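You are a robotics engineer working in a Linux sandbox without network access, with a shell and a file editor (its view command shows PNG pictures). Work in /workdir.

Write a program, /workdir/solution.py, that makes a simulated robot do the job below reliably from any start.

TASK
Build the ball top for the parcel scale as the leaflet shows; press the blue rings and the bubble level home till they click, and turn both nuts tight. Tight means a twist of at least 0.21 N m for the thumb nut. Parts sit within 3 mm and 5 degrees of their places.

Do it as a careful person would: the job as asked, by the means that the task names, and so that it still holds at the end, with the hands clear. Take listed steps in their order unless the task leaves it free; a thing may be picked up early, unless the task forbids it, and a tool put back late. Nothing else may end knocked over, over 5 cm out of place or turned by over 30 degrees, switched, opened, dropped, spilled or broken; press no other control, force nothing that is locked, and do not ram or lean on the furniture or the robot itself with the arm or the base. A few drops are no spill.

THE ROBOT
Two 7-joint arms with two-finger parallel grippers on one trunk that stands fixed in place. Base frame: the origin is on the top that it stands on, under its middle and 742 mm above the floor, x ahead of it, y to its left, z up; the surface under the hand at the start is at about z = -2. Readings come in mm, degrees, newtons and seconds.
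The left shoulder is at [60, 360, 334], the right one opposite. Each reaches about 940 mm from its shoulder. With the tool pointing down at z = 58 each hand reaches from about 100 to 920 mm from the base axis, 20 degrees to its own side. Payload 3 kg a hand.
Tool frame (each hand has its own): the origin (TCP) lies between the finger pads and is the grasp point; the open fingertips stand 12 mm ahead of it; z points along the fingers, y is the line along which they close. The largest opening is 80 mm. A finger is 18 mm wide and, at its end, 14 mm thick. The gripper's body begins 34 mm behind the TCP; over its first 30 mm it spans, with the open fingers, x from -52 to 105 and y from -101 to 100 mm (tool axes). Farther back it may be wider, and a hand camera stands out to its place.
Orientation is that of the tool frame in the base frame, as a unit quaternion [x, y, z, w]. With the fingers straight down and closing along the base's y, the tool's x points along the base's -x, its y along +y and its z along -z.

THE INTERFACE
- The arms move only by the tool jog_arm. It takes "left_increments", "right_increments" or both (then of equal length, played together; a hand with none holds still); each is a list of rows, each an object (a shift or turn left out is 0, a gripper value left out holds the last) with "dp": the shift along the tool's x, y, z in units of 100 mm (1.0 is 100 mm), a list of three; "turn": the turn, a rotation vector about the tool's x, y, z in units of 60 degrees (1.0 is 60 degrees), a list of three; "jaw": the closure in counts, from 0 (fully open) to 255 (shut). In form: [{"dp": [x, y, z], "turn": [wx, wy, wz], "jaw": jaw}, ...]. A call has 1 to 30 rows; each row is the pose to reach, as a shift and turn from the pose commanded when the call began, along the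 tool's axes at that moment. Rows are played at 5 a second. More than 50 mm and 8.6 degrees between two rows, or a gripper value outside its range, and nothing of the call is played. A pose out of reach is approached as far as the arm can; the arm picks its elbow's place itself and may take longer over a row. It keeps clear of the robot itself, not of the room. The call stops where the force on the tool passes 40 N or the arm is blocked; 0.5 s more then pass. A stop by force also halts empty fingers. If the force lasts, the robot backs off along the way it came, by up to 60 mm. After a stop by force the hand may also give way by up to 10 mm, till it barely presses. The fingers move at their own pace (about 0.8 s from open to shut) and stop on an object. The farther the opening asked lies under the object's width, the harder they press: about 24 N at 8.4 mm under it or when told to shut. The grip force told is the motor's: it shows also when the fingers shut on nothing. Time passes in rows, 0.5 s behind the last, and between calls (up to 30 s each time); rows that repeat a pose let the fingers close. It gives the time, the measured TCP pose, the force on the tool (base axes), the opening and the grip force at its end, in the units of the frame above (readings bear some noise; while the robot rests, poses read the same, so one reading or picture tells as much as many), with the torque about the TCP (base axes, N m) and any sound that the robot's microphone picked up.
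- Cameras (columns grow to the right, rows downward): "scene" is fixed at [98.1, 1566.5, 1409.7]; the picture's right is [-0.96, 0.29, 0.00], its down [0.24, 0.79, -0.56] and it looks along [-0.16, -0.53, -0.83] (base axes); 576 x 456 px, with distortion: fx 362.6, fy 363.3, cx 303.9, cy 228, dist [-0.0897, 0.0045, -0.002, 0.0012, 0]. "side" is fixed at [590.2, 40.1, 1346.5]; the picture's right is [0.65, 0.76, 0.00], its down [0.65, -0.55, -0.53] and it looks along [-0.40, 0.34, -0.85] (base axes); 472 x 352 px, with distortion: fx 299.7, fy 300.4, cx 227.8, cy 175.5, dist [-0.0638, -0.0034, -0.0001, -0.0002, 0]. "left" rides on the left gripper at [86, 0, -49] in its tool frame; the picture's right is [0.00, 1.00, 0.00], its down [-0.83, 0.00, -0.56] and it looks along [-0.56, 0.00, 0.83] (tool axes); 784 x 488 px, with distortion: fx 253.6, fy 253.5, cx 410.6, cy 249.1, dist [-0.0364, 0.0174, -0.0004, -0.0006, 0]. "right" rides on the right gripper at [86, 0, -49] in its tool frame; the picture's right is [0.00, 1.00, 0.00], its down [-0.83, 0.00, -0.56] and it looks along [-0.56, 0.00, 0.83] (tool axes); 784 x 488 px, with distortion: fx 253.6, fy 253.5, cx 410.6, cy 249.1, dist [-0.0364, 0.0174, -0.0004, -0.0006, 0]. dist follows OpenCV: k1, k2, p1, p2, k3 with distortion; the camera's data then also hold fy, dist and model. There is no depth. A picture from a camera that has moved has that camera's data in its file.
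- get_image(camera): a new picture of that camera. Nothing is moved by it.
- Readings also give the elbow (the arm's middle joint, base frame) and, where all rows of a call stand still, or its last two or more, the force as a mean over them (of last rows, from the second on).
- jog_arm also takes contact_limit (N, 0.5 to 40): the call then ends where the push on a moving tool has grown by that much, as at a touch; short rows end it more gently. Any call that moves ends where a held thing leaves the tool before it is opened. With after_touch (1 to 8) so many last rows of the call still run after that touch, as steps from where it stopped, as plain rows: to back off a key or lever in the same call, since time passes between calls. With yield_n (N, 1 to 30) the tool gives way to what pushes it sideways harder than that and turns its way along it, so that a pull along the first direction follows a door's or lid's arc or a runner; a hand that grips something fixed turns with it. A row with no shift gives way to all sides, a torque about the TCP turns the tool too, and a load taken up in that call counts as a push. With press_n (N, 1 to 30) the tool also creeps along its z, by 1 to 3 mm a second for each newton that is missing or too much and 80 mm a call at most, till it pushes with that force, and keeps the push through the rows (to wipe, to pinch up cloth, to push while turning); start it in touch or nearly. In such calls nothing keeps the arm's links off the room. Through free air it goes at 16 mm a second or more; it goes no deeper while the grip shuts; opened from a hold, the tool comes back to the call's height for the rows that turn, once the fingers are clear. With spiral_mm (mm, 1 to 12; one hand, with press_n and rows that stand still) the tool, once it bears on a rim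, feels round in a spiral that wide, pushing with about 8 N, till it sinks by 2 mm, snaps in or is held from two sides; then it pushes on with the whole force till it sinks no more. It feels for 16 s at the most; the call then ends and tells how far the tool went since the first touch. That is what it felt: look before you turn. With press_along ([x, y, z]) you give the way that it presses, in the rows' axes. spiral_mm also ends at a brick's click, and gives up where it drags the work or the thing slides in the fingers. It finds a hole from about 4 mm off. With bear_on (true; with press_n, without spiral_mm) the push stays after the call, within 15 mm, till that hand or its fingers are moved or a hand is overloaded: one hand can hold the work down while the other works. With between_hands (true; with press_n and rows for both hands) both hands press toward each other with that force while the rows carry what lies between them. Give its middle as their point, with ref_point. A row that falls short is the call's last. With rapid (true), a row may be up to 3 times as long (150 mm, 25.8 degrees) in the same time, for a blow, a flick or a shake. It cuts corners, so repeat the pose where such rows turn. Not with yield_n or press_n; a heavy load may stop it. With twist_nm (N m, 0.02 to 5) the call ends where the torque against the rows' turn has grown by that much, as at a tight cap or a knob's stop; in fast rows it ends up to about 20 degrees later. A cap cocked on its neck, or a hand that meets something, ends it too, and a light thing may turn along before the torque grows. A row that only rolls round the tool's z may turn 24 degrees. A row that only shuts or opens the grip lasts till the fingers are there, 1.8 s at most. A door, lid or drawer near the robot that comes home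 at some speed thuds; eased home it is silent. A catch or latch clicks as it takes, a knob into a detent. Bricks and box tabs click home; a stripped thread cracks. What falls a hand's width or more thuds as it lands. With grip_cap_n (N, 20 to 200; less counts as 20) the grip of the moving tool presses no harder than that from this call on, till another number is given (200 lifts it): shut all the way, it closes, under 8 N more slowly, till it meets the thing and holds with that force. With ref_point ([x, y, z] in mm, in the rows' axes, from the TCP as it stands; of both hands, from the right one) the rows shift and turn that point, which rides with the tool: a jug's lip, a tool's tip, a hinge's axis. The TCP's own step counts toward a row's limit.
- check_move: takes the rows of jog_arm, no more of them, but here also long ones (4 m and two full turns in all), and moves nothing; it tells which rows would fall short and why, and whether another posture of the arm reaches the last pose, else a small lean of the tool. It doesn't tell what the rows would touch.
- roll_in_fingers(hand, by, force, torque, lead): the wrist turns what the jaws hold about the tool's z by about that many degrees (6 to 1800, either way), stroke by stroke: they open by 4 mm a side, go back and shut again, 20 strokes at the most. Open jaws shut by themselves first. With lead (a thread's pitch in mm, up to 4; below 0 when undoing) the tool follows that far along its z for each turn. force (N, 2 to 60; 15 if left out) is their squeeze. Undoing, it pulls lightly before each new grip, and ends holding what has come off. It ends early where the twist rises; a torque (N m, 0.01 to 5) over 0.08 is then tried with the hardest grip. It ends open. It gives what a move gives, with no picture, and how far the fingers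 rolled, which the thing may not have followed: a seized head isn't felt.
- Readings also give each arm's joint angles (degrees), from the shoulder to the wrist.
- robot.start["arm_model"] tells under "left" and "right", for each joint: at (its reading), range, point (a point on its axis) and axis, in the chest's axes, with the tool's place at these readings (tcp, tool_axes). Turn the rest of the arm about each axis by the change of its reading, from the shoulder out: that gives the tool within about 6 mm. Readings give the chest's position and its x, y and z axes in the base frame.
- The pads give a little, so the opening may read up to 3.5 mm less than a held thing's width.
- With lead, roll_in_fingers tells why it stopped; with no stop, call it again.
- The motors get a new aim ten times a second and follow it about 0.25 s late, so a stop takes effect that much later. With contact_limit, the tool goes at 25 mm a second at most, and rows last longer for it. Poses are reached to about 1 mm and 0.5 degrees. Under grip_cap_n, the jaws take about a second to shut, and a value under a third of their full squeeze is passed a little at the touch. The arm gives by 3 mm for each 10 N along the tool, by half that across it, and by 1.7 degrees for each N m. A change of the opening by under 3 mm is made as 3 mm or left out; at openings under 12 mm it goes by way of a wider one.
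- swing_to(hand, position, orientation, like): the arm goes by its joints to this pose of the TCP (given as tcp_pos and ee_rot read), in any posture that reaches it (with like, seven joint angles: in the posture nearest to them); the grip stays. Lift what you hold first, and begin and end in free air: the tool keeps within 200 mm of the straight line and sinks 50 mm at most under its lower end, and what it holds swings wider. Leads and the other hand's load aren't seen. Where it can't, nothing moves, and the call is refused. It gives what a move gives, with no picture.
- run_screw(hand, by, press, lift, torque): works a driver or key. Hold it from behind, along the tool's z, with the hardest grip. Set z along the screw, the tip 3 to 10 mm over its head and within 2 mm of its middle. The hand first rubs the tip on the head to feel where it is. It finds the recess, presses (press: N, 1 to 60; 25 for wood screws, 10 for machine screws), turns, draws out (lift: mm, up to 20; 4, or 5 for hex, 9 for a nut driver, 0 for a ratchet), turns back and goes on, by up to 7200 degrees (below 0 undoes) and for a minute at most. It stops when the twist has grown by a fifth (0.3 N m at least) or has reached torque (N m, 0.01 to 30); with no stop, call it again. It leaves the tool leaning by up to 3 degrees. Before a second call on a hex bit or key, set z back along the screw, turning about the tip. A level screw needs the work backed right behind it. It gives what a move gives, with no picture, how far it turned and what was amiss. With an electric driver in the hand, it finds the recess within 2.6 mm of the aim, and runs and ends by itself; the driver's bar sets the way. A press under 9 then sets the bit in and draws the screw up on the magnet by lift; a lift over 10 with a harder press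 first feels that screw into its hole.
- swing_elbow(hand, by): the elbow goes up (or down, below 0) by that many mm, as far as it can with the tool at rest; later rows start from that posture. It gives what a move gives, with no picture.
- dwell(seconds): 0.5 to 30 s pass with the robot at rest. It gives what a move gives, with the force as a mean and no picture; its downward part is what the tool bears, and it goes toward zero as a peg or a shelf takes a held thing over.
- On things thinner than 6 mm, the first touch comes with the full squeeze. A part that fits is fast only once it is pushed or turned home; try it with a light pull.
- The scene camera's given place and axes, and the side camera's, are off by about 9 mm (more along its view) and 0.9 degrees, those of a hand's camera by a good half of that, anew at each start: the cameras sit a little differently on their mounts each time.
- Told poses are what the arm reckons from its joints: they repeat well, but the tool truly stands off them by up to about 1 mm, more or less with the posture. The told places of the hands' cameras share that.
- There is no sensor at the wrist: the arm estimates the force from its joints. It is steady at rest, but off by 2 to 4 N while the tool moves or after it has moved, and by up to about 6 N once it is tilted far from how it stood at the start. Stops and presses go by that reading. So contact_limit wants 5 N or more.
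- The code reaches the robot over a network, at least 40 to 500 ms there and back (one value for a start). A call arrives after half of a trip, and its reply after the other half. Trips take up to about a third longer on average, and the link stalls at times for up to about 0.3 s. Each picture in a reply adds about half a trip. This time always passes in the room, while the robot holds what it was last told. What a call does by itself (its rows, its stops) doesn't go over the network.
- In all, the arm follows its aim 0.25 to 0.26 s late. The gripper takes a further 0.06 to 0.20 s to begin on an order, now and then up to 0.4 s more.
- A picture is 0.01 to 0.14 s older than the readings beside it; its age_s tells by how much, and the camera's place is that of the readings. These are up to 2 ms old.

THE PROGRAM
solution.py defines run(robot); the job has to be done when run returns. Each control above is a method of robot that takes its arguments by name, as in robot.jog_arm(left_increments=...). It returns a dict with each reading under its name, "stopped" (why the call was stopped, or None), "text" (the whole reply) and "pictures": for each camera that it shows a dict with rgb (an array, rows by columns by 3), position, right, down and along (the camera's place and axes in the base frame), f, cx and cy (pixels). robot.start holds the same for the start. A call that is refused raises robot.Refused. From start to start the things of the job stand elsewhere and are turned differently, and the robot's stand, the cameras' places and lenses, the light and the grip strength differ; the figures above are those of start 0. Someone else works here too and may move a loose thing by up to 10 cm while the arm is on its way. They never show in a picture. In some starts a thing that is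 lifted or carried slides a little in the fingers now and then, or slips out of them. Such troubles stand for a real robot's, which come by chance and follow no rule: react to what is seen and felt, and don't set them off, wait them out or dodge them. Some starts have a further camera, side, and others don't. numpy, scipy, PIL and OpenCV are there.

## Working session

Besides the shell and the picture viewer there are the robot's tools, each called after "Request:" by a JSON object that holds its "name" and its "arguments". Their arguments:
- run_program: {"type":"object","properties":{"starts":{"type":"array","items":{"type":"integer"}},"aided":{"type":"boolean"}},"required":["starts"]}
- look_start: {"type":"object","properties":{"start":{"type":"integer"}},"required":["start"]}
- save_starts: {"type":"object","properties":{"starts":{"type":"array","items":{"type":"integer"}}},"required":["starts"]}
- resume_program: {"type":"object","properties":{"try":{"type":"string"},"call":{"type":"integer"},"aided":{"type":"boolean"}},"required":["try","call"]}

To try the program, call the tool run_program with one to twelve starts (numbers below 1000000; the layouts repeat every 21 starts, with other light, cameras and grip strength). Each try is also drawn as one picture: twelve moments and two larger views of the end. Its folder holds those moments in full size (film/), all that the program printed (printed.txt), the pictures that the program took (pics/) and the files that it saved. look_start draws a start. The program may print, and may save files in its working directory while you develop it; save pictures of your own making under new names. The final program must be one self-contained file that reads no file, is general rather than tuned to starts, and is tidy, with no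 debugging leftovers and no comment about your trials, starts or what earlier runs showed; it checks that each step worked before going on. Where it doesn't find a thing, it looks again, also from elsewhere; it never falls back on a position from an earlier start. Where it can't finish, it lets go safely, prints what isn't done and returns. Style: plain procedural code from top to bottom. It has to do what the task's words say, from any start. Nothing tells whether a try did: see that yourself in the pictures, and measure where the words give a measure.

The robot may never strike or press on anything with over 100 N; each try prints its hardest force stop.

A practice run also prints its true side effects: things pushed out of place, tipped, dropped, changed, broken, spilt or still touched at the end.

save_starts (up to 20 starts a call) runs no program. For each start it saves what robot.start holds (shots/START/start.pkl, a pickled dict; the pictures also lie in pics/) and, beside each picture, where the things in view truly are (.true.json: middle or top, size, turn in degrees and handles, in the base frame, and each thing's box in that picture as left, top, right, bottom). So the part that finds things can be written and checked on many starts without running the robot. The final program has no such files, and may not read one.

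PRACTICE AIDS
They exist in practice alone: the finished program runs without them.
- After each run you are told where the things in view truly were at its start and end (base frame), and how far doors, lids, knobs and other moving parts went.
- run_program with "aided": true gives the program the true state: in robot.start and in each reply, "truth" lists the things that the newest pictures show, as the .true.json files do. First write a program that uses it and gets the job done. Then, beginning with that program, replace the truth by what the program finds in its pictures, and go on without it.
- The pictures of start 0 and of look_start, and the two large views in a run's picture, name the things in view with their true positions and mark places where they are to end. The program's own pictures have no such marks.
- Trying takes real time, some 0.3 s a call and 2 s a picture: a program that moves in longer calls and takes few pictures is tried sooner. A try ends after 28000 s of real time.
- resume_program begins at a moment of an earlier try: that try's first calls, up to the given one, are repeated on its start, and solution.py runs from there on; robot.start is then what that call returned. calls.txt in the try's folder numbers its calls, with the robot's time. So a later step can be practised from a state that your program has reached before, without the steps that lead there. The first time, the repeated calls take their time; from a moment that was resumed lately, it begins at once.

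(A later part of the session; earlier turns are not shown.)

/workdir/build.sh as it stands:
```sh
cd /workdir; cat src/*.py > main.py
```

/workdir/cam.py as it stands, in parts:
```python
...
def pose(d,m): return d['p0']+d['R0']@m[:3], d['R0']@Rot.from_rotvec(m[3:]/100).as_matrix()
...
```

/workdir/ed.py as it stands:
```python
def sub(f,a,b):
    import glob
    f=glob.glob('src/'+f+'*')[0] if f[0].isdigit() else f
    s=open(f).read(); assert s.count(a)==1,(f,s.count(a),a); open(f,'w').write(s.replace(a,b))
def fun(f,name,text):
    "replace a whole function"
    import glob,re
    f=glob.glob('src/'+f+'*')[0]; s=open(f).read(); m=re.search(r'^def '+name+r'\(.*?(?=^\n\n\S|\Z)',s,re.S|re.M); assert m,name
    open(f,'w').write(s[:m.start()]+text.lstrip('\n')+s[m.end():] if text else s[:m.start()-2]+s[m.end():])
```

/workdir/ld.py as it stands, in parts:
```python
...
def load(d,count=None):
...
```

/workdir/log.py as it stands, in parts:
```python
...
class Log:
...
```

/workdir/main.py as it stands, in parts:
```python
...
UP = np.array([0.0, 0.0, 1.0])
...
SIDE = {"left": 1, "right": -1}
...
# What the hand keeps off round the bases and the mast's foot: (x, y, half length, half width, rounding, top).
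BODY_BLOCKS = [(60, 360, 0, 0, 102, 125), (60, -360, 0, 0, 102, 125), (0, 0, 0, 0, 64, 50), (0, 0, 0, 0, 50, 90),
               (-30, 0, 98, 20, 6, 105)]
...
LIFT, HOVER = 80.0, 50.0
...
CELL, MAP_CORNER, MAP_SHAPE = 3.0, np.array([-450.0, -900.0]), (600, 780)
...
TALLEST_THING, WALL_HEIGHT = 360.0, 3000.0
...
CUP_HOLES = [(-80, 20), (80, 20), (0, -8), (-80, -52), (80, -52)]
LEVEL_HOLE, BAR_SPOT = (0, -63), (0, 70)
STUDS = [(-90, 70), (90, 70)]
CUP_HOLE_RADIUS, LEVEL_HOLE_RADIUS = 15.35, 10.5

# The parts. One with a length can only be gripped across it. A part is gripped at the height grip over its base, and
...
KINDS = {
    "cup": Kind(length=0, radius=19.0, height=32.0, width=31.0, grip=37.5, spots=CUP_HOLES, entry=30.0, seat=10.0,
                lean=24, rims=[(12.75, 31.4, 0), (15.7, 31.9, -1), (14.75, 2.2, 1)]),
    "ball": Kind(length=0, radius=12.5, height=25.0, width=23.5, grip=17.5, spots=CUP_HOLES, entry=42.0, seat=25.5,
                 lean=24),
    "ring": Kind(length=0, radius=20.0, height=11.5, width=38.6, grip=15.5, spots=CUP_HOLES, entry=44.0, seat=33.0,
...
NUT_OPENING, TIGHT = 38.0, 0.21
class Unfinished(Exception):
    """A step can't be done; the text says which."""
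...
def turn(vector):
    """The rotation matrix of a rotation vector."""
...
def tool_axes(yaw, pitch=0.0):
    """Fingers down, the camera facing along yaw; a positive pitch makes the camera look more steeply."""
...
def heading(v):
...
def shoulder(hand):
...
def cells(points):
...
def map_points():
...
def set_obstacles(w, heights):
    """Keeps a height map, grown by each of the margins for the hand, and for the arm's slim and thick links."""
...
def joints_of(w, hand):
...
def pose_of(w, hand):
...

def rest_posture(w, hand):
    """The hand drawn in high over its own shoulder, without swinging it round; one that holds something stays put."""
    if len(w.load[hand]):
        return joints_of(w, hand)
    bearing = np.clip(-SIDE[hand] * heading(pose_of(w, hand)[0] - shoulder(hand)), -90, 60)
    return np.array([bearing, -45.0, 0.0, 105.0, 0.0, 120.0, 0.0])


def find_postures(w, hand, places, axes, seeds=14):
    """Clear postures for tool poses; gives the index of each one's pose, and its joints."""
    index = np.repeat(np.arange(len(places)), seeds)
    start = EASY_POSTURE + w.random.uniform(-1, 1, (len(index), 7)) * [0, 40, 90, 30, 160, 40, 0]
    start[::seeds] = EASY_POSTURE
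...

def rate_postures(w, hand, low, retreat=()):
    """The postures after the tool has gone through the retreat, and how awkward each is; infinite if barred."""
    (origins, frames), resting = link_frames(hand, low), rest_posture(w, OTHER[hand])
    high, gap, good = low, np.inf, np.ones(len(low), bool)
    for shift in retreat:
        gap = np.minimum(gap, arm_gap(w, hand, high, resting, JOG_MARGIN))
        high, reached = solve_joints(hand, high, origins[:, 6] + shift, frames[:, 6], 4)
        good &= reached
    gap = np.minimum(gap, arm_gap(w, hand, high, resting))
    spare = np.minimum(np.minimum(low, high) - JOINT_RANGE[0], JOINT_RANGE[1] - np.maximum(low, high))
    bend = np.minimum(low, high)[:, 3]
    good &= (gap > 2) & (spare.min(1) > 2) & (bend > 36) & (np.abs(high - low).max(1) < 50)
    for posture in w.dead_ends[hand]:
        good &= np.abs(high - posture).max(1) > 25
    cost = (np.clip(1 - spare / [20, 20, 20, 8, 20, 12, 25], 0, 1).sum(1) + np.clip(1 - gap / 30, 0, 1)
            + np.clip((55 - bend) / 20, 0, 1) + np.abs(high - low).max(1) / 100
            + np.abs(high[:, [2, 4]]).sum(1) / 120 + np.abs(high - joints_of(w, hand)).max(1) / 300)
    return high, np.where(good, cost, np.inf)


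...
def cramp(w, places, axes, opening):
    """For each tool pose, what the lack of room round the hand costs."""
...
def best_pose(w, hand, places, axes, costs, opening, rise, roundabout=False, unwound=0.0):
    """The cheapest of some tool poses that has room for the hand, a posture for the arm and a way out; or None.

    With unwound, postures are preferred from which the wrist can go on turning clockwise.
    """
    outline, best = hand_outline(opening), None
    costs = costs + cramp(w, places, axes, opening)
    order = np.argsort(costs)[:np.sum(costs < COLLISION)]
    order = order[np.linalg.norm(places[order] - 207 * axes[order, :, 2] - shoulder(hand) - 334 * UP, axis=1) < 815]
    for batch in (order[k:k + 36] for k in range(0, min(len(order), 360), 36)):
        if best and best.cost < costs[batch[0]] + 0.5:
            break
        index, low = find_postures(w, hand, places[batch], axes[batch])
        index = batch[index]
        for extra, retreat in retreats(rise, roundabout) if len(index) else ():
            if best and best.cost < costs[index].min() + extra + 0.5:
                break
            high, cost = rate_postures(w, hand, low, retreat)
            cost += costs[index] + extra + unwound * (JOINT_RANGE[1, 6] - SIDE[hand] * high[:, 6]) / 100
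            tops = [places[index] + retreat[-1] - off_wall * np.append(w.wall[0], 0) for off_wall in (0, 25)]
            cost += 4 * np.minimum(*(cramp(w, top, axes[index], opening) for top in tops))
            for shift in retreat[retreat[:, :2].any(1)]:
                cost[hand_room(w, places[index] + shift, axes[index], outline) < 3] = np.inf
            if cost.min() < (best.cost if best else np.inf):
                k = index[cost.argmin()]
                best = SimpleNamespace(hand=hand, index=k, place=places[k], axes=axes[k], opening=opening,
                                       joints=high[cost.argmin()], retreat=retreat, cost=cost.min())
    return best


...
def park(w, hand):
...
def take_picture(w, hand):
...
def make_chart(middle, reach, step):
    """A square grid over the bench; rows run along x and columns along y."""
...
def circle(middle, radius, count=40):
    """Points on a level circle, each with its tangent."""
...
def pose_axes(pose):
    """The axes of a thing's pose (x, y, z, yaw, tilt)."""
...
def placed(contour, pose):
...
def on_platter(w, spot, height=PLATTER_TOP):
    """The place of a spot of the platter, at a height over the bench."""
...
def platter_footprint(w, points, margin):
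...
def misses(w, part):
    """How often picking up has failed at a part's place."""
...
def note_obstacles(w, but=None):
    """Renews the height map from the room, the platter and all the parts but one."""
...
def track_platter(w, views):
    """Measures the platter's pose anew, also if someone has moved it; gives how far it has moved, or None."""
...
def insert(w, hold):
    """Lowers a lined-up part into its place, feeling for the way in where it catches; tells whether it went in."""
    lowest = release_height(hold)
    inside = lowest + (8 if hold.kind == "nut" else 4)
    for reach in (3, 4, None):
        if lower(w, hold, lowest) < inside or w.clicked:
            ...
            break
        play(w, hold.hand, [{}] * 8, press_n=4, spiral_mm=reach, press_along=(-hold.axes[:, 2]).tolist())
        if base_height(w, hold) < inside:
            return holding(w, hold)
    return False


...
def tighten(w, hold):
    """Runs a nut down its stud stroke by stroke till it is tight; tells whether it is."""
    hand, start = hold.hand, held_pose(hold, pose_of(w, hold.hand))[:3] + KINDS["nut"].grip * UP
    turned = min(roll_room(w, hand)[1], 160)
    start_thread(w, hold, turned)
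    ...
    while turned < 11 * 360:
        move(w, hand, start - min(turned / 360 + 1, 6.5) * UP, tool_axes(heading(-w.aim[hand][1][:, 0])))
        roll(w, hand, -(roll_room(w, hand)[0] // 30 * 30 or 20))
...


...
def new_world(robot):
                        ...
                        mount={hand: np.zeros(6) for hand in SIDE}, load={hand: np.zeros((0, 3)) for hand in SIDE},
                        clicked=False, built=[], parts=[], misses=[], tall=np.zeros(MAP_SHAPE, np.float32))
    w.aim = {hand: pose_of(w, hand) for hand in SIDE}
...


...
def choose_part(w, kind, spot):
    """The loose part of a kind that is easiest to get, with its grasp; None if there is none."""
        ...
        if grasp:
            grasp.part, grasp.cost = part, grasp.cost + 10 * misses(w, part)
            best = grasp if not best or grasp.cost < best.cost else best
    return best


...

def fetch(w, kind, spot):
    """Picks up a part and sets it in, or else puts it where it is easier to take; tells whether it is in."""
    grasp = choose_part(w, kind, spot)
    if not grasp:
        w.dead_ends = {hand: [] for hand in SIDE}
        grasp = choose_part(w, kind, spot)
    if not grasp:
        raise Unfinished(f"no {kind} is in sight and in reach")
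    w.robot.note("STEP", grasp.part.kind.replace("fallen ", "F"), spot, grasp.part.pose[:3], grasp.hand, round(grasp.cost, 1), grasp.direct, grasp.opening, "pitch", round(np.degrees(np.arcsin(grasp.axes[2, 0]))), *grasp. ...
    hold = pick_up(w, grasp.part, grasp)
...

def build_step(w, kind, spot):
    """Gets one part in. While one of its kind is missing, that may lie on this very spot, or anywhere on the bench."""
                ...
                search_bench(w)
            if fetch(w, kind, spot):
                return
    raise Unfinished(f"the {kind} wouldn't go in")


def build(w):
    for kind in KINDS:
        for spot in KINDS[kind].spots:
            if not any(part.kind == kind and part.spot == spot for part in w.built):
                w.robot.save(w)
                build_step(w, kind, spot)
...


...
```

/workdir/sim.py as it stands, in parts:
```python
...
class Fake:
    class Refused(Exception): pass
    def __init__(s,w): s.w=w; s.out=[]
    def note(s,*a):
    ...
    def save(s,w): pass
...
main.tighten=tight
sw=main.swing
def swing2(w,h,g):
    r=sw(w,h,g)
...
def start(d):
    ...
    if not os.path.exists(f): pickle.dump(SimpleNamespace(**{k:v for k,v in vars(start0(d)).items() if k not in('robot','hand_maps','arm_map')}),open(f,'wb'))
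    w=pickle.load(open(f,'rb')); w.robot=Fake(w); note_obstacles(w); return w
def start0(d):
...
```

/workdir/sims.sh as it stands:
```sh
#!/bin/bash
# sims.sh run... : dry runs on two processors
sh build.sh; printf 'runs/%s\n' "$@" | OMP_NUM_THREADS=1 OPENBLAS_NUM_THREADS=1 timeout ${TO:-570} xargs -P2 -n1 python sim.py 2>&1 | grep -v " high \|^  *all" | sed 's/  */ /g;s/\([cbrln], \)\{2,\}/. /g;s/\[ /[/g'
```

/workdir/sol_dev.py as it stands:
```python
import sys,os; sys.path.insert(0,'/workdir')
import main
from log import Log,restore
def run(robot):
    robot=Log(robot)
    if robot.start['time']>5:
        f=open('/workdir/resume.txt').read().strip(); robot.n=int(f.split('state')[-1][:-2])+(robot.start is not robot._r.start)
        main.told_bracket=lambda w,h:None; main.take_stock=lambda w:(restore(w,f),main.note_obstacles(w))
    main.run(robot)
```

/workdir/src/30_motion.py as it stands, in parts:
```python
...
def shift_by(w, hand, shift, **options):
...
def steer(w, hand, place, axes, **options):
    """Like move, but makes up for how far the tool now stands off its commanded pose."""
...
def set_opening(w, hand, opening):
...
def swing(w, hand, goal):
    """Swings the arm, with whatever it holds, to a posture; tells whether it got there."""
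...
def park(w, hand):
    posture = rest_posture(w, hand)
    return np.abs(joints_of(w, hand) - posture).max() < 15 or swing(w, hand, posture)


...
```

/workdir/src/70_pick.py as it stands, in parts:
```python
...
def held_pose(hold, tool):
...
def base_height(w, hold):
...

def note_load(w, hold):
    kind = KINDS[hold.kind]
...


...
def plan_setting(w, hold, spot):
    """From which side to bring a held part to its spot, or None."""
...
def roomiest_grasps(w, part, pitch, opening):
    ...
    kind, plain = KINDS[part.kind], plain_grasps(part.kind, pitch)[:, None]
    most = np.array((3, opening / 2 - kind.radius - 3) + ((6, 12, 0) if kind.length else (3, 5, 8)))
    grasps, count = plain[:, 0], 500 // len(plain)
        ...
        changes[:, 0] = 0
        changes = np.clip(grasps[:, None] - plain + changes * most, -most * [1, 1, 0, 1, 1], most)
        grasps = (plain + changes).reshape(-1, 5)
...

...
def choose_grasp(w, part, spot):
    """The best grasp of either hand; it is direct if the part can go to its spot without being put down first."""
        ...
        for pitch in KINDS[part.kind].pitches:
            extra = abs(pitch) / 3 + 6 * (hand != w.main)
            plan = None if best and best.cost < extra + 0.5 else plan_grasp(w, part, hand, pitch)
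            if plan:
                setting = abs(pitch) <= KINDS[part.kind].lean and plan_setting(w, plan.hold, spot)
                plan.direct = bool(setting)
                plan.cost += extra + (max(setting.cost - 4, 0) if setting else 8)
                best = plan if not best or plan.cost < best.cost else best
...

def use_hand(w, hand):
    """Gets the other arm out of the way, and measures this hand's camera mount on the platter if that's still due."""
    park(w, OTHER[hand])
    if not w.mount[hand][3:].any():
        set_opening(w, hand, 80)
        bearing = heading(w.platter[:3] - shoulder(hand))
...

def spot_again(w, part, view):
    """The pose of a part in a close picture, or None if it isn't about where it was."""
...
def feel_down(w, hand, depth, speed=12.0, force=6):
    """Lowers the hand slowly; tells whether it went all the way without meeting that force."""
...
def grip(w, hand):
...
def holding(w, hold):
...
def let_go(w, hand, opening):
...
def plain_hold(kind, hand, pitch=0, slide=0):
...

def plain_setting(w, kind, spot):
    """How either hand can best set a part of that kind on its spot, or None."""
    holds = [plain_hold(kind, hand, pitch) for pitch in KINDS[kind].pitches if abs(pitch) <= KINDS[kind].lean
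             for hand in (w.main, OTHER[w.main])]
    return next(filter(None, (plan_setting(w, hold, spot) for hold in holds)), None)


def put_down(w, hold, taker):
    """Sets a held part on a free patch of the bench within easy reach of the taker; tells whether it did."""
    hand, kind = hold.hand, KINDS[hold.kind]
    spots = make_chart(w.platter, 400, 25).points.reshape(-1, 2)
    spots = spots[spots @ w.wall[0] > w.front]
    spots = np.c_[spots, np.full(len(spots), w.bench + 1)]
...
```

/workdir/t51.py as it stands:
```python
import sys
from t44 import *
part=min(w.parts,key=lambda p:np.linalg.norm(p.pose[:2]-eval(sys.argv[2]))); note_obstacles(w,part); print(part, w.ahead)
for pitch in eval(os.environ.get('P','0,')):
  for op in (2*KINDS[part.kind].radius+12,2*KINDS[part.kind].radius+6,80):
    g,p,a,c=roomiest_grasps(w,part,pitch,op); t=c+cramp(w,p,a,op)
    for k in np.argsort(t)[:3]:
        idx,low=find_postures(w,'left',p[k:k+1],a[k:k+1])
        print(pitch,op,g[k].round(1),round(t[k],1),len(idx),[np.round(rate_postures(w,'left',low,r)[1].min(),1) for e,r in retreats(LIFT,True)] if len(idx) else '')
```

View /workdir/v/a.png

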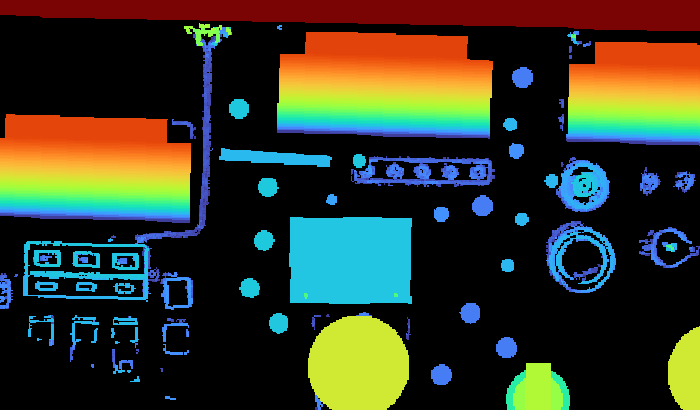

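```bash
cd /workdir && cp -r src src_bak3 && python - <<'E'
from ed import *
sub('20','''    cost = (np.clip(1 - spare / [20, 20, 20, 8, 20, 12, 25], 0, 1).sum(1) + np.clip(1 - gap / 30, 0, 1)
''','''    folded = np.clip(low[:, 3] - 163, 0, None) / 2 + np.clip(np.abs(low[:, 4]) - 60, 0, None) / 16
    cost = (np.clip(1 - spare / [20, 20, 20, 8, 20, 12, 25], 0, 1).sum(1) + np.clip(1 - gap / 30, 0, 1)
            + folded * bool(len(retreat))
''')
fun('20','rest_posture','''
def rest_posture(w, hand):
    """The hand drawn in high over its own shoulder, and turned outward if the wall is known to leave room for that.

    A hand that holds something stays put.
    """
    if len(w.load[hand]):
        return joints_of(w, hand)
    inmost = -45 if w.wall and w.wall[1] - w.wall[0] @ shoulder(hand)[:2] > 450 else 60
    bearing = np.clip(-SIDE[hand] * heading(pose_of(w, hand)[0] - shoulder(hand)), -90, inmost)
    return np.array([bearing, -45.0, 0.0, 105.0, 0.0, 120.0, 0.0])
''')
sub('90','''clicked=False, built=[], parts=[], misses=[], tall=np.zeros(MAP_SHAPE, np.float32))''','''clicked=False, built=[], parts=[], misses=[], wall=None,
                        tall=np.zeros(MAP_SHAPE, np.float32), reserved=np.zeros(MAP_SHAPE, bool))''')
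sub('70','extra = abs(pitch) / 3 + 6 * (hand != w.main)','extra = abs(pitch) / 3 + 4 * (hand != w.main)')
sub('70','''plan.cost += extra + (max(setting.cost - 4, 0) if setting else 8)''','''plan.direct = bool(setting) and setting.cost < 13
                plan.cost += extra + (max(setting.cost - 3, 0) if plan.direct else 10)''')
sub('70','''                plan.direct = bool(setting)
''','')
sub('70','''plan.direct = bool(setting) and setting.cost < 13''','''plan.direct = bool(setting)''')
fun('70','plain_setting','''
def plain_setting(w, kind, spot):
    """How either hand can best set a part of that kind on its spot, or None."""
    for pitch in (pitch for pitch in KINDS[kind].pitches if abs(pitch) <= KINDS[kind].lean):
        plans = list(filter(None, (plan_setting(w, plain_hold(kind, hand, pitch), spot) for hand in SIDE)))
        if plans:
            return min(plans, key=lambda plan: plan.cost + 3 * (plan.hand != w.main))
    return None
''')
sub('70','spots = spots[spots @ w.wall[0] > w.front]','spots = spots[(spots @ w.wall[0] > w.front) & ~w.reserved[cells(spots)]]')
sub('80','''        if base_height(w, hold) < inside:
            return holding(w, hold)
    return False
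''','''        if base_height(w, hold) < inside + 1.4 * (hold.kind == "nut"):
            return holding(w, hold)
    return False
''')
sub('80','''    hand, start = hold.hand, held_pose(hold, pose_of(w, hold.hand))[:3] + KINDS["nut"].grip * UP
''','''    hand, nut = hold.hand, KINDS["nut"]
    home = np.append(held_pose(hold, pose_of(w, hand))[:2], w.bench + nut.seat + nut.grip)
''')
sub('80','start - min(turned / 360 + 1, 6.5) * UP','home + max(5 - turned / 360, -0.5) * UP')
open('src/85_shift.py','w').write('''

# ---------------------------------------------------------------- making room round the platter

def awkwardness(w, shifts):
    """For each shift of the platter, by how much its spots lie too near the robot or out of both arms' easy reach."""
    spots = np.array([on_platter(w, spot)[:2] for spot in STUDS + [BAR_SPOT] + CUP_HOLES]) + shifts[:, None]
    radii = np.array([np.linalg.norm(spots - shoulder(hand)[:2], axis=2) for hand in SIDE])
    lacks = [np.maximum(335 - radii, radii - 770).min(0), 225 - radii.min(0), 185 - np.linalg.norm(spots, axis=2)]
    return np.clip(lacks, 0, None).sum((0, 2))


def swept(w, points, shift, margin):
    """Which of the points on the bench the platter passes over in a straight shift."""
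    return np.any([platter_footprint(w, points - step, margin) for step in np.linspace(0, shift, 25)[1:]], 0)


def plan_shift(w):
    """The shift of the platter that is most worth its trouble, and the loose parts that are in its way."""
    shifts = make_chart(np.zeros(2), 320, 10).points.reshape(-1, 2)
    costs = awkwardness(w, shifts) + np.linalg.norm(shifts, axis=1) / 10
    fixed = map_points()[(w.room > 0) | (map_points() @ w.wall[0] < w.front - 20)]
    fixed = fixed[platter_footprint(w, fixed, 340) & ~platter_footprint(w, fixed, 10)]
    least, best = awkwardness(w, np.zeros((1, 2)))[0] - 25, (np.zeros(2), [])
    for k in np.argsort(costs):
        if costs[k] < least and not swept(w, fixed, shifts[k], 8).any():
            blockers = [part for part in w.parts
                        if swept(w, placed(part_outline(part.kind), part.pose)[:, 0, :2], shifts[k], 8).any()]
            cost = costs[k] + sum(25 if part.kind in ("ball", "bar") else 12 for part in blockers)
            if cost < least:
                least, best = cost, (shifts[k], blockers)
    return best


def slide_platter(w, shift):
    """Puts the fingers into two holes of the platter and slides it over the bench."""
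    webs = np.array([[on_platter(w, spot) for spot in pair[::way]] for pair in HANDLES for way in (1, -1)])
    places, axes = webs.mean(1), np.array([tool_axes(heading(second - first) + 90) for first, second in webs])
    plans = [best_pose(w, hand, places, axes, 50.0 * (w.arm_map[1][cells(places + shift)] > 150), 77, LIFT, sunk=True)
             for hand in SIDE]
    plan = min(filter(None, plans), key=lambda plan: plan.cost, default=None)
    if plan:
        use_hand(w, plan.hand)
        set_opening(w, plan.hand, 77)
    if not plan or not swing(w, plan.hand, plan.joints):
        return
    before = w.platter[:3]
    moved = track_platter(w, [take_picture(w, plan.hand)])
    if moved is None or moved > 4:
        return
    steer(w, plan.hand, plan.place + w.platter[:3] - before + 17 * UP, plan.axes, speed=60)
    if feel_down(w, plan.hand, 17, speed=6, force=8) and grip(w, plan.hand) > 55:
        start = pose_of(w, plan.hand)[0]
        shift_by(w, plan.hand, shift, speed=40)
        w.platter[:2] += (pose_of(w, plan.hand)[0] - start)[:2]
    let_go(w, plan.hand, 77)
    shift_by(w, plan.hand, LIFT * UP, speed=60)
    track_platter(w, [take_picture(w, plan.hand)])
    note_obstacles(w)


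def make_room(w):
    """Slides the platter to where the hands can get at all its spots, after moving the loose parts out of its way."""
    shift, blockers = plan_shift(w)
    w.robot.note("SHIFT", shift, [(p.kind, p.pose[:2]) for p in blockers], awkwardness(w, np.array([0 * shift, shift])))
    if not shift.any():
        return
    w.reserved = swept(w, map_points(), shift, 45)
    for _ in range(2 * len(blockers)):
        blockers = in_the_way(w, shift)
        grasp = blockers and choose_grasp(w, blockers[0], None)
        if not grasp:
            break
        carry(w, grasp, None)
    if not in_the_way(w, shift):
        slide_platter(w, np.append(shift, 0))
    w.reserved[:] = False
''')
E
```

```text
(no output)
```

```bash
cd /workdir && python - <<'E'
from ed import *
sub('00','''STUDS = [(-90, 70), (90, 70)]
''','''STUDS = [(-90, 70), (90, 70)]
HANDLES = [((0, -8), (-80, -52)), ((0, -8), (80, -52))]
''')
fun('70','note_load','''
def part_outline(kind):
    """Points round a part, in its own frame."""
    middles = np.arange(-100, 101, 10) if kind.endswith("bar") else [0]
    return np.vstack([circle((x, 0, z), KINDS[kind].radius + 2, 8)[:, 0] for x in middles for z in (0, KINDS[kind].height)])


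def note_load(w, hold):
    w.load[hold.hand] = hold.offset + part_outline(hold.kind) @ hold.axes.T
''')
sub('70','''    middles = np.arange(-100, 101, 10) if kind.endswith("bar") else [0]
    return np.vstack([circle((x, 0, z), KINDS[kind].radius + 2, 8)[:, 0] for x in middles for z in (0, KINDS[kind].height)])
''','''    middles, radius = np.arange(-100, 101, 10) if kind.endswith("bar") else [0], KINDS[kind].radius + 2
    return np.vstack([circle((x, 0, z), radius, 8)[:, 0] for x in middles for z in (0, KINDS[kind].height)])
''')
sub('70','''                plan.direct = bool(setting)
''','''                plan.part, plan.direct = part, bool(setting)
''')
sub('90','''            grasp.part, grasp.cost = part, grasp.cost + 10 * misses(w, part)
''','''            grasp.cost += 10 * misses(w, part)
''')
fun('85','plan_shift','''
def in_the_way(w, shift):
    return [part for part in w.parts
            if swept(w, (part.pose[:3] + part_outline(part.kind) @ pose_axes(part.pose).T)[:, :2], shift, 6).any()]


def plan_shift(w):
    """The shift of the platter that is most worth its trouble; it may be none at all."""
    shifts = make_chart(np.zeros(2), 320, 10).points.reshape(-1, 2)
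    costs = awkwardness(w, shifts) + np.linalg.norm(shifts, axis=1) / 10
    barred = map_points()[(w.room > 0) | (np.abs(map_points() @ w.wall[0] - w.front + 30) < CELL)]
    barred = barred[platter_footprint(w, barred, 340) & ~platter_footprint(w, barred, 10)]
    least, best = awkwardness(w, np.zeros((1, 2)))[0] - 25, np.zeros(2)
    for k in np.argsort(costs):
        if costs[k] < least and not swept(w, barred, shifts[k], 8).any():
            cost = costs[k] + sum(25 if part.kind in ("ball", "bar") else 12 for part in in_the_way(w, shifts[k]))
            if cost < least:
                least, best = cost, shifts[k]
    return best
''')
fun('85','slide_platter','''
def slide_platter(w, shift):
    """Puts the fingers into two holes of the platter and slides it over the bench."""
    webs = np.array([[on_platter(w, spot) for spot in pair[::way]] for pair in HANDLES for way in (1, -1)])
    places, axes = webs.mean(1) + 17 * UP, np.array([tool_axes(heading(b - a) + 90) for a, b in webs])
    costs = sum(cramp(w, places + share * shift - 17 * UP * (share > 1), axes, 77) for share in (0.5, 1))
    plans = filter(None, (best_pose(w, hand, places, axes, costs, 77, HOVER) for hand in SIDE))
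    plan = min(plans, key=lambda option: option.cost, default=None)
    if not plan or not approach(w, plan):
        return
    hand, before = plan.hand, w.platter[:3]
    if not 0 <= (track_platter(w, [take_picture(w, hand)]) or -1) < 4:
        return
    steer(w, hand, plan.place + w.platter[:3] - before, plan.axes, speed=60)
    if feel_down(w, hand, 17, speed=6, force=10) and grip(w, hand) > 55:
        start = pose_of(w, hand)[0]
        shift_by(w, hand, shift, speed=40)
        w.platter[:2] += (pose_of(w, hand)[0] - start)[:2]
    let_go(w, hand, plan.opening)
    shift_by(w, hand, LIFT * UP, speed=60)
    track_platter(w, [take_picture(w, hand)])
    note_obstacles(w)
''')
sub('85',' - 17 * UP * (share > 1)','')
sub('85','''    if not 0 <= (track_platter(w, [take_picture(w, hand)]) or -1) < 4:
''','''    moved = track_platter(w, [take_picture(w, hand)])
    if moved is None or moved > 4:
''')
fun('85','make_room','')
sub('70','''def spot_again(w, part, view):''','''def approach(w, plan):
    """Brings the open hand to the top of a plan's retreat; tells whether it got there."""
    use_hand(w, plan.hand)
    set_opening(w, plan.hand, plan.opening)
    return swing(w, plan.hand, plan.joints)


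def spot_again(w, part, view):''')
sub('70','''    use_hand(w, hand)
    set_opening(w, hand, grasp.opening)
    if not swing(w, hand, grasp.joints):
        return None
''','''    if not approach(w, grasp):
        return None
''')
sub('80','''    if plan:
        use_hand(w, plan.hand)
        set_opening(w, plan.hand, NUT_OPENING)
    if not plan or not swing(w, plan.hand, plan.joints):
''','''    if not plan or not approach(w, plan):
''')
sub('90','''def fetch(w, kind, spot):
    """Picks up a part and sets it in, or else puts it where it is easier to take; tells whether it is in."""
    grasp = choose_part(w, kind, spot)
    if not grasp:
        w.dead_ends = {hand: [] for hand in SIDE}
        grasp = choose_part(w, kind, spot)
    if not grasp:
        raise Unfinished(f"no {kind} is in sight and in reach")
''','''def fetch(w, grasp, spot):
    """Picks up a part and sets it in, or else puts it where it is easier to take; tells whether it is in."""
    kind = grasp.part.kind.split()[-1]
''')
sub('90','''            if fetch(w, kind, spot):
''','''            grasp = choose_part(w, kind, spot)
            if not grasp and not any(w.dead_ends.values()):
                raise Unfinished(f"no {kind} is in sight and in reach")
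            if not grasp:
                w.dead_ends = {hand: [] for hand in SIDE}
            elif fetch(w, grasp, spot):
''')
sub('90','''def build_step(w, kind, spot):''','''def make_room(w):
    """Slides the platter to where the hands can get at all its spots, after moving the loose parts out of its way."""
    for _ in range(9):
        shift = plan_shift(w)
        blockers = in_the_way(w, shift)
        w.robot.note("SHIFT", shift, [(p.kind, p.pose[:2].round()) for p in blockers], awkwardness(w, np.array([0 * shift, shift])).round())
        if not shift.any():
            break
        w.reserved = swept(w, map_points(), shift, 45)
        if not blockers:
            slide_platter(w, np.append(shift, 0))
        elif grasp := choose_grasp(w, blockers[0], None):
            fetch(w, grasp, KINDS[blockers[0].kind.split()[-1]].spots[0])
    w.reserved[:] = False


def build_step(w, kind, spot):''')
sub('70','setting = abs(pitch) <= KINDS[part.kind].lean and plan_setting(w, plan.hold, spot)','setting = spot and abs(pitch) <= KINDS[part.kind].lean and plan_setting(w, plan.hold, spot)')
sub('90','''def build(w):
''','''def build(w):
    w.robot.save(w)
    if not w.built:
        make_room(w)
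''')
sub('sim.py',"w=pickle.load(open(f,'rb')); w.robot=Fake(w)","w=pickle.load(open(f,'rb')); w.reserved=np.zeros(MAP_SHAPE,bool); w.robot=Fake(w)")
sub('sim.py',"def __init__(s,w): s.w=w; s.out=[]","def __init__(s,w): s.w=w; s.out=[]; s.width=66")
sub('sim.py',"sw=main.swing\n","sp=main.slide_platter\ndef slide2(w,s): w.robot.width=66; sp(w,s)\nmain.slide_platter=slide2\nsw=main.swing\n")
sub('t44.py',"w=pickle.load(open(f,'rb')); w.robot","w=pickle.load(open(f,'rb')); w.reserved=np.zeros(MAP_SHAPE,bool); w.robot")
E
tail -5 src/85_shift.py; bash sims.sh 014_start5 014_start8 030_start19 030_start20 030_start37 029_start10
```

```text
        w.platter[:2] += (pose_of(w, hand)[0] - start)[:2]
    let_go(w, hand, plan.opening)
    shift_by(w, hand, LIFT * UP, speed=60)
    track_platter(w, [take_picture(w, hand)])
    note_obstacles(w)
014_start5 178s SHIFT [40. -170.] [('ring', array([385., 118.])), ('nut', array([368., 200.]))] [433. 35.], ring[385 118]l c10 RELAY o52 [0 0 16 0 192] r55 [0 0 80], SHIFT [40. -170.] [('nut', array([368., 200.]))] [433. 35.], nut[368 200]l c10 RELAY o41 [0 0 18 0 150] r55 [0 0 80], SHIFT [40. -170.] [] [433. 35.], SHORT [81. 26. -58. 138. -138. -32. 19.], SHIFT [0. 0.] [] [35. 35.], . cup[143 521]l c13 p-12 o50 [0 0 39 0 270] r55 [0 0 80], . ring[171 138]r c10 p12 o52 [0 0 17 0 207] r55 [0 0 80], ring[644 43]r c9 o52 [0 0 16 -1 125] r43 [0 0 280], ring[103 65]l c9 p-12 o52 [0 0 17 0 188] r44 [0 0 80], ring[46 194]l c13 p-12 o52 [0 0 17 0 100] r54 [0 0 80], l, bar[474 534]l c11 o32 [48 0 22 0 0] r54 [0 0 80], n, nut[497 53]l c10 RELAY o41 [0 0 18 0 266] r55 [0 0 80], nut[486 10]l c10 RELAY o41 [0 0 18 0 0] r55 [0 0 80], nut[486 10]l c20 RELAY o41 [0 0 18 0 0] r55 [0 0 80], nut[461 35]l c10 RELAY o41 [0 0 18 0 0] r55 [0 0 80], nut[486 35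]l c10 RELAY o41 [0 0 18 0 0] r55 [0 0 80] UNFINISHED the nut wouldn't go in [('nut', array([486., 10.]))]
014_start8 191s SHIFT [20. -10.] [] [88. 51.], SHIFT [0. 0.] [] [51. 51.], . cup[231 394]l c13 p-12 o50 [0 0 39 1 160] r45 [0 0 80], cup[174 249]r c14 p-24 o50 [0 0 40 0 120] r54 [0 0 80], cup[186 325]l c33 p56 RELAY o50 [0 0 40 0 348] r43 [0 0 160], . ring[13 -164]r c15 p-12 o52 [0 0 17 0 230] r54 [0 0 80], NOWAY right [-45. -45. 0. 105. 0. 120. 0.] [135. 15. -53. 159. -138. -28. -8.], FAILED, ring[13 -164]l c27 p12 o52 [0 0 17 0 247] r54 [-80 0 80], NOWAY left [-45. -45. 0. 105. 0. 120. 0.] [-8. -76. 101. 114. 72. 81. -50.], FAILED, . roll 110 [77. 9. 0. 159. -0. 11. -66.] [32.45] OK
030_start19 92s SHIFT [0. 0.] [] [0. 0.], . n OK
030_start20 166s SHIFT [0. 0.] [] [38. 38.], . cup[199 520]l c13 p24 o50 [0 0 40 0 60] r55 [0 0 80], cup[193 453]l c27 p46 RELAY o50 [0 0 40 0 37] r55 [0 0 80], c, cup[200 360]l c33 p56 RELAY o50 [0 0 40 0 30] r33 [0 0 160], . ball[540 141]l c11 p-24 o37 [0 0 20 0 0] r24 [0 0 80], . ring[213 277]l c20 p-12 o52 [1 0 17 0 122] r23 [0 0 80], ring[59 224]r c35 p-33 RELAY o52 [0 0 18 0 80] r43 [0 0 160], ring[95 180]r c9 p-12 o52 [0 0 17 0 350] r55 [0 0 80], l, bar[610 560]l c11 p-12 o32 [-48 0 24 0 0] r54 [0 0 80], n, n OK
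030_start37 128s SHIFT [0. 0.] [] [29. 29.], . cup[294 556]l c10 p12 o50 [0 0 39 0 40] r55 [0 0 80], cup[210 482]l c16 p-12 o50 [0 0 39 0 260] r55 [0 0 80], . ball[415 517]l c10 p-12 o37 [0 0 19 0 198] r45 [0 0 80], ball[502 205]l c11 p24 o37 [0 0 20 0 180] r33 [0 0 80], . ring[114 30]l c19 p-12 o52 [-1 0 17 1 159] r43 [0 0 80], ring[117 216]r c17 p-12 o52 [0 0 17 0 82] r43 [57 -57 80], level[61 508]l c30 p46 RELAY o32 [0 0 28 0 90] r54 [0 0 160], level[379 48]l c10 p-12 o32 [0 0 27 0 20] r55 [0 0 80], b, n UNFINISHED no nut is in sight and in reach [('nut', array([141., 276.]))]
029_start10 170s SHIFT [-10. -30.] [] [52. 9.], SHIFT [0. 0.] [] [9. 9.], . cup[196 510]l c14 p12 o50 [0 0 39 0 98] r55 [0 0 80], cup[201 291]l c26 p-12 o50 [0 0 39 0 190] r43 [0 -80 80], cup[188 424]l c31 p56 RELAY o50 [0 0 40 0 16] r44 [0 0 80], . ball[523 32]l c11 p12 o37 [0 0 19 0 270] r44 [0 0 160], ball[536 314]l c12 p-24 o37 [-1 0 20 0 352] r23 [0 0 80], . ring[401 124]l c11 p12 o52 [0 0 17 0 314] r45 [0 0 80], ring[110 224]r c23 p-12 o80 [0 14 17 0 140] r33 [80 0 80], level[393 600]l c10 p-12 o32 [0 0 27 0 40] r55 [0 0 80], . n OK
```

```bash
cd /workdir && python - <<'E'
from ed import *
sub('20','inmost = -45 if','inmost = 0 if')
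sub('20','and turned outward if the wall','and not turned inward if the wall')
sub('20','def rate_postures(w, hand, low, retreat=()):','def rate_postures(w, hand, low, retreat=(), stay=0.0):')
sub('20','''and how awkward each is; infinite if barred."""''','''and how awkward each is; infinite if barred.

    The longer the stay, the worse is a tightly folded arm, since jogging lets it drift to its joints' ends.
    """''')
sub('20','''            + folded * bool(len(retreat))
            + np.clip((55 - bend) / 20, 0, 1) +''','''            + stay * folded + np.clip((55 - bend) / 20, 0, 1) +''')
sub('20','rate_postures(w, hand, low, retreat)','rate_postures(w, hand, low, retreat, 0.4 if roundabout else 1 + unwound)')
fun('85','awkwardness','''
def awkwardness(w, shifts):
    """For each shift of the platter, by how much its spots lie out of easy reach and its studs too near the robot."""
    spots = np.array([on_platter(w, spot)[:2] for spot in STUDS + [BAR_SPOT] + CUP_HOLES])[:, None] + shifts
    radii = np.array([np.linalg.norm(spots - shoulder(hand)[:2], axis=2) for hand in SIDE])
    crowding = np.maximum(250 - radii.min(0), 185 - np.linalg.norm(spots, axis=2))[:3]
    return np.maximum(335 - radii, radii - 770).min(0).clip(0).sum(0) + 2 * crowding.clip(0).sum(0)
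''')
sub('85','[0] - 25, np.zeros(2)','[0] - 60, np.zeros(2)')
sub('70','most = np.array((3, opening','most = np.array((5, opening')
sub('85','''    plans = filter(None, (best_pose(w, hand, places, axes, costs, 77, HOVER) for hand in SIDE))
''','''    strain = {hand: np.abs(np.linalg.norm(places + shift - shoulder(hand), axis=1) - 540) / 30 for hand in SIDE}
    plans = filter(None, (best_pose(w, hand, places, axes, costs + strain[hand], 77, HOVER) for hand in SIDE))
''')
sub('t51.py',"find_postures(w,'left'","find_postures(w,H")
sub('t51.py',"rate_postures(w,'left'","rate_postures(w,H")
sub('t51.py',"for pitch in","H=os.environ.get('H','left')\nfor pitch in")
sub('t51.py',"[:3]:","[:1]:")
sub('t51.py',"np.round(rate_postures(w,H,low,r)[1].min(),1)","round(float(rate_postures(w,H,low,r)[1].min()),1)")
E
sh build.sh; H=right P=0,-12,-24,-33,24,46 python t51.py 030_start37 141,276
```

```text
namespace(kind='nut', pose=array([141.39, 276.33,  -0.91,  -0.  ,   0.  ]), score=np.float32(0.627887)) -0.4131147943490987
0 41.0 [ -4.9  -0.3  18.    0.2 129. ] 136.8 0 
0 35.0 [ -4.4   0.   18.2   0.  133.6] 135.6 0 
0 80 [ -5.    0.   18.   -0.1 122.2] 140.2 0 
-12 41.0 [  0.    0.   19.6   0.  131.2] 127.0 0 
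-12 35.0 [ -5.    0.   19.6  -0.8 136.7] 126.5 0 
-12 80 [  0.    0.   19.6   0.  128. ] 127.2 0 
-24 41.0 [ -0.5   1.5  20.6   0.7 130.7] 123.3 0 
-24 35.0 [ -4.6   0.   20.6   2.  123.8] 124.0 0 
-24 80 [  0.    0.   20.6   0.  130. ] 122.3 0 
-33 41.0 [ -2.6   0.6  21.    0.  130.3] 119.9 0 
-33 35.0 [ -4.6   0.   21.    0.4 125.8] 121.2 0 
-33 80 [ -2.4   0.   21.    0.  129.7] 119.6 0 
24 41.0 [  1.4  -0.2  20.6   0.  312. ] 136.5 0 
24 35.0 [  2.4   0.   20.6   0.  315.3] 137.0 0 
24 80 [  0.    0.   20.6   0.  312. ] 135.4 0 
46 41.0 [  2.9   0.   20.8   0.  312. ] 124.1 0 
46 35.0 [  4.9   0.   20.8  -0.5 315.1] 124.6 0 
46 80 [  0.    0.   20.8   0.  311.3] 122.1 0 
```

```bash
cd /workdir && cat > solution.py <<'E'
import sys; sys.path.insert(0,'/workdir')
from main import *
from log import Log
def run(robot):
    w=new_world(Log(robot)); set_obstacles(w,np.full(MAP_SHAPE,TALLEST_THING))
    for hand in SIDE:
        shift_by(w, hand, max(TALLEST_THING + 50 - w.aim[hand][0][2], 0) * UP); park(w, hand)
    w.wall=(np.array([1.,0]),700.); park(w,'left'); set_obstacles(w,np.where(map_points()[...,0]>480,300,60))
    out=turn([0,0,-46])[:,0]
    for yaw,pitch in((134,-33),(134,-12),(314,56),(314,36)):
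        ax=tool_axes(yaw,pitch); p=shoulder('left')+190*out+np.array([0,0,150])
        idx,J=find_postures(w,'right',p[None],ax[None],30)
        if not len(J): print('no posture'); continue
        if not swing(w,'right',J[rate_postures(w,'right',J)[1].argmin()]): print('no way'); continue
        set_opening(w,'right',41)
        for r in range(135,94,-4):
            t=shoulder('left')+r*out+np.array([0,0,20])
            x=robot.check_move(right_increments=[{'dp':((t-w.aim['right'][0])@ax/100).tolist()}])['text']
            if 'every row' not in x: break
        print(yaw,pitch,joints_of(w,'right').round(),r,x[:200])
E
```

```text
(no output)
```

Request:
{"name": "run_program", "arguments": {"starts": [37], "aided": true}}

```text
start 37: the program ran to its end; ended at 46 s after 34 calls; force stops 0; side effects: none; picture: runs/031_start37/film.png
truly, at the start (base frame, mm): ball top platter middle [329.0, 298.0, 32.0], turned -90.0 degrees; ball cup middle [209.0, 483.0, 15.0], turned 95.0 degrees; steel ball middle [416.0, 517.0, 11.0], turned 82.0 degrees; ball cup middle [294.0, 557.0, 15.0], turned -155.0 degrees; steel ball middle [502.0, 205.0, 11.0], turned 96.0 degrees; ball cup middle [201.0, 636.0, 15.0], turned -165.0 degrees; steel ball middle [465.0, 324.0, 17.0], turned -35.0 degrees; ball cup middle [362.0, 565.0, 15.0], turned -104.0 degrees; steel ball middle [314.0, 102.0, 11.0], turned -13.0 degrees; ball cup middle [554.0, 573.0, 15.0], turned 57.0 degrees; steel ball middle [310.0, 51.0, 11.0], turned -6.0 degrees; stop bar middle [459.0, 478.0, 12.0], turned -93.0 degrees; retaining ring middle [117.0, 216.0, 4.0], turned -87.0 degrees; retaining ring middle [257.0, 21.0, 4.0], turned 170.0 degrees; retaining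 ring middle [114.0, 29.0, 4.0], turned -26.0 degrees; retaining ring middle [409.0, -1.0, 4.0], turned 161.0 degrees
truly, at the end (base frame, mm): ball top platter middle [329.0, 298.0, 32.0], turned -90.0 degrees; ball cup middle [209.0, 483.0, 15.0], turned 95.0 degrees; steel ball middle [416.0, 517.0, 11.0], turned 82.0 degrees; ball cup middle [294.0, 557.0, 15.0], turned -155.0 degrees; steel ball middle [502.0, 205.0, 11.0], turned 96.0 degrees; ball cup middle [201.0, 636.0, 15.0], turned -165.0 degrees; steel ball middle [465.0, 324.0, 17.0], turned -35.0 degrees; ball cup middle [362.0, 565.0, 15.0], turned -104.0 degrees; steel ball middle [314.0, 102.0, 11.0], turned -13.0 degrees; ball cup middle [554.0, 573.0, 15.0], turned 57.0 degrees; steel ball middle [310.0, 51.0, 11.0], turned -6.0 degrees; stop bar middle [459.0, 478.0, 12.0], turned -93.0 degrees; retaining ring middle [117.0, 216.0, 4.0], turned -87.0 degrees; retaining ring middle [257.0, 21.0, 4.0], turned 170.0 degrees; retaining ring middle [114.0, 29.0, 4.0], turned -26.0 degrees; retaining ring middle [409.0, -1.0, 4.0], turned 161.0 degrees
134 -33 [ 15.  37.  58. 128.   2.  17. -72.] 119 right hand would fall short: row 1 (row 1: the arm would meet the robot's body; short by 11.0 mm and 0.0 degrees; no clear posture reaches the last pose from here; it does with the tool turned by [1.0
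134 -12 [ 54.  22.  22. 122.   4.  32. -64.] 135 right hand would fall short: row 1 (row 1: the arm would meet the robot's body; short by 29.0 mm and 0.0 degrees; no clear posture reaches the last pose from here; it does with the tool turned by [11.
314 56 [ 66.  23.   2. 123.  86.  49.  43.] 115 right hand would fall short: row 1 (row 1: the arm would meet the robot's body; short by 5.0 mm and 0.0 degrees; no clear posture reaches the last pose from here; it does with the tool turned by [4.0,
314 36 [ 68.  21.   5. 123.  63.  34.  65.] 135 right hand would fall short: row 1 (row 1: the arm would meet the robot's body; short by 40.0 mm and 0.0 degrees; no clear posture reaches the last pose from here; it does with the tool turned by [2.0
```

```bash
cd /workdir && cp sol_dev.py solution.py && python - <<'E'
from ed import *
sub('70','''    most = np.array((5, opening / 2 - kind.radius - 3) + ((6, 12, 0) if kind.length else (3, 5, 8)))
''','''    most = np.array((4, opening / 2 - kind.radius - 3) + ((6, 12, 0) if kind.length else (3, 5, 8)))
    limits = np.array([-most * [1, 1, 0, 1, 1], most])
    limits[int(pitch > 0), 0] += np.clip(pitch / 6, -5.5, 5.5)
''')
sub('70','changes * most, -most * [1, 1, 0, 1, 1], most)','changes * most, *limits)')
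sub('00','[(60, 360, 0, 0, 102, 125), (60, -360, 0, 0, 102, 125),','[(60, 360, 0, 0, 99, 125), (60, -360, 0, 0, 99, 125),')
E
sh build.sh; H=right P=-24,-33 python t51.py 030_start37 141,276;  bash sims.sh 014_start5 014_start8 030_start20 030_start37
```

```text
namespace(kind='nut', pose=array([141.39, 276.33,  -0.91,  -0.  ,   0.  ]), score=np.float32(0.627887)) -0.4131147943490987
-24 41.0 [ -0.1   0.   20.6   1.2 128. ] 121.5 0 
-24 35.0 [ -2.3   0.   20.6   0.  136.1] 121.7 0 
-24 80 [  0.    0.   20.6   0.  126.6] 121.0 0 
-33 41.0 [  0.    0.   21.    0.  129.8] 117.8 0 
-33 35.0 [  0.   0.  21.   0. 130.] 117.8 0 
-33 80 [ -6.6 -22.5  21.   -1.8 112.5] 24.0 6 [inf, inf, inf, 1.6, inf, inf, inf, inf, 1.9, 1.7, 1.7]
014_start8 170s SHIFT [0. 0.] [] [116. 116.], . cup[231 394]l c10 p-12 o50 [0 0 39 0 220] r55 [0 0 80], cup[174 249]r c11 p-12 o50 [-1 0 39 0 119] r54 [0 0 80], cup[186 325]l c32 p56 RELAY o50 [0 -1 40 0 349] r44 [0 0 80], . ring[13 -164]r c14 p-12 o52 [0 1 17 0 242] r54 [0 0 80], NOWAY right [0. -45. 0. 105. 0. 120. 0.] [132. 15. -46. 157. -145. -28. -10.], FAILED, ring[13 -164]r c24 p12 o52 [0 0 17 0 44] r54 [0 0 80], NOWAY right [0. -45. 0. 105. 0. 120. 0.] [113. 11. -29. 158. -147. -25. -171.], FAILED, . roll 10 [79. 8. 0. 162. -0. 10. 47.] [17.15] OK
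014_start5 189s SHIFT [50. -260.] [('ring', array([385., 118.])), ('nut', array([368., 200.])), ('ball', array([267., 65.])), ('ball', array([361., 39.]))] [740. 15.], ring[385 118]l c10 RELAY o52 [0 0 16 0 192] r55 [0 0 80], SHIFT [50. -260.] [('nut', array([368., 200.])), ('ball', array([267., 65.])), ('ball', array([361., 39.]))] [740. 15.], nut[368 200]l c10 RELAY o41 [0 0 18 0 330] r55 [0 0 80], SHIFT [50. -260.] [('ball', array([267., 65.])), ('ball', array([361., 39.]))] [740. 15.], ball[267 65]l c10 RELAY o37 [0 0 18 0 300] r55 [0 0 80], SHIFT [50. -260.] [('ball', array([361., 39.]))] [740. 15.], ball[361 39]l c10 RELAY o37 [0 0 18 0 300] r55 [0 0 80], SHIFT [50. -260.] [] [740. 15.], SHORT [75. 40. -45. 131. -121. -32. 13.], SHORT [74. 42. -41. 124. -127. -32. 23.], SHORT [73. 29. -37. 123. -151. -32. 45.], SHIFT [0. 0.] [] [6. 6.], . cup[143 521]l c10 p-12 o50 [0 0 39 0 201] r55 [0 0 80], . ring[46 194]l c10 p-12 o52 [0 0 17 0 120] r54 [0 0 80], . n OK
030_start37 115s SHIFT [0. 0.] [] [23. 23.], . cup[553 572]l c10 p12 o50 [0 0 39 0 340] r55 [0 0 80], cup[210 482]l c13 p12 o50 [0 0 39 0 87] r55 [0 0 80], . ball[464 324]l c10 p12 o37 [0 0 19 0 350] r35 [0 0 80], ball[502 205]l c11 p24 o37 [0 0 20 0 180] r33 [0 0 80], . ring[114 30]l c18 p-12 o52 [-1 0 17 0 159] r43 [0 0 80], ring[117 216]r c17 p-12 o52 [0 0 17 0 86] r43 [80 0 80], level[61 508]l c29 p46 RELAY o32 [0 0 28 0 108] r54 [0 0 80], . n UNFINISHED no nut is in sight and in reach [('nut', array([141., 276.]))]
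030_start20 160s SHIFT [0. 0.] [] [38. 38.], . cup[199 520]l c10 p12 o50 [0 0 39 0 107] r55 [0 0 80], cup[193 453]l c24 p12 o50 [0 0 39 3 78] r53 [57 -57 80], cup[200 360]l c30 p-12 o80 [-4 -10 40 0 145] r33 [57 57 80], . ball[540 141]l c11 p-24 o37 [0 0 20 0 0] r24 [0 0 80], . ring[213 277]r c15 p12 o46 [1 0 17 0 286] r24 [0 0 80], ring[59 224]r c31 p-33 RELAY o52 [0 1 18 0 122] r33 [0 0 80], ring[120 205]r c15 p-12 o52 [0 0 17 0 20] r54 [80 0 80], l, bar[610 560]l c11 p-12 o32 [-48 0 24 0 0] r54 [0 0 80], n, n OK
```

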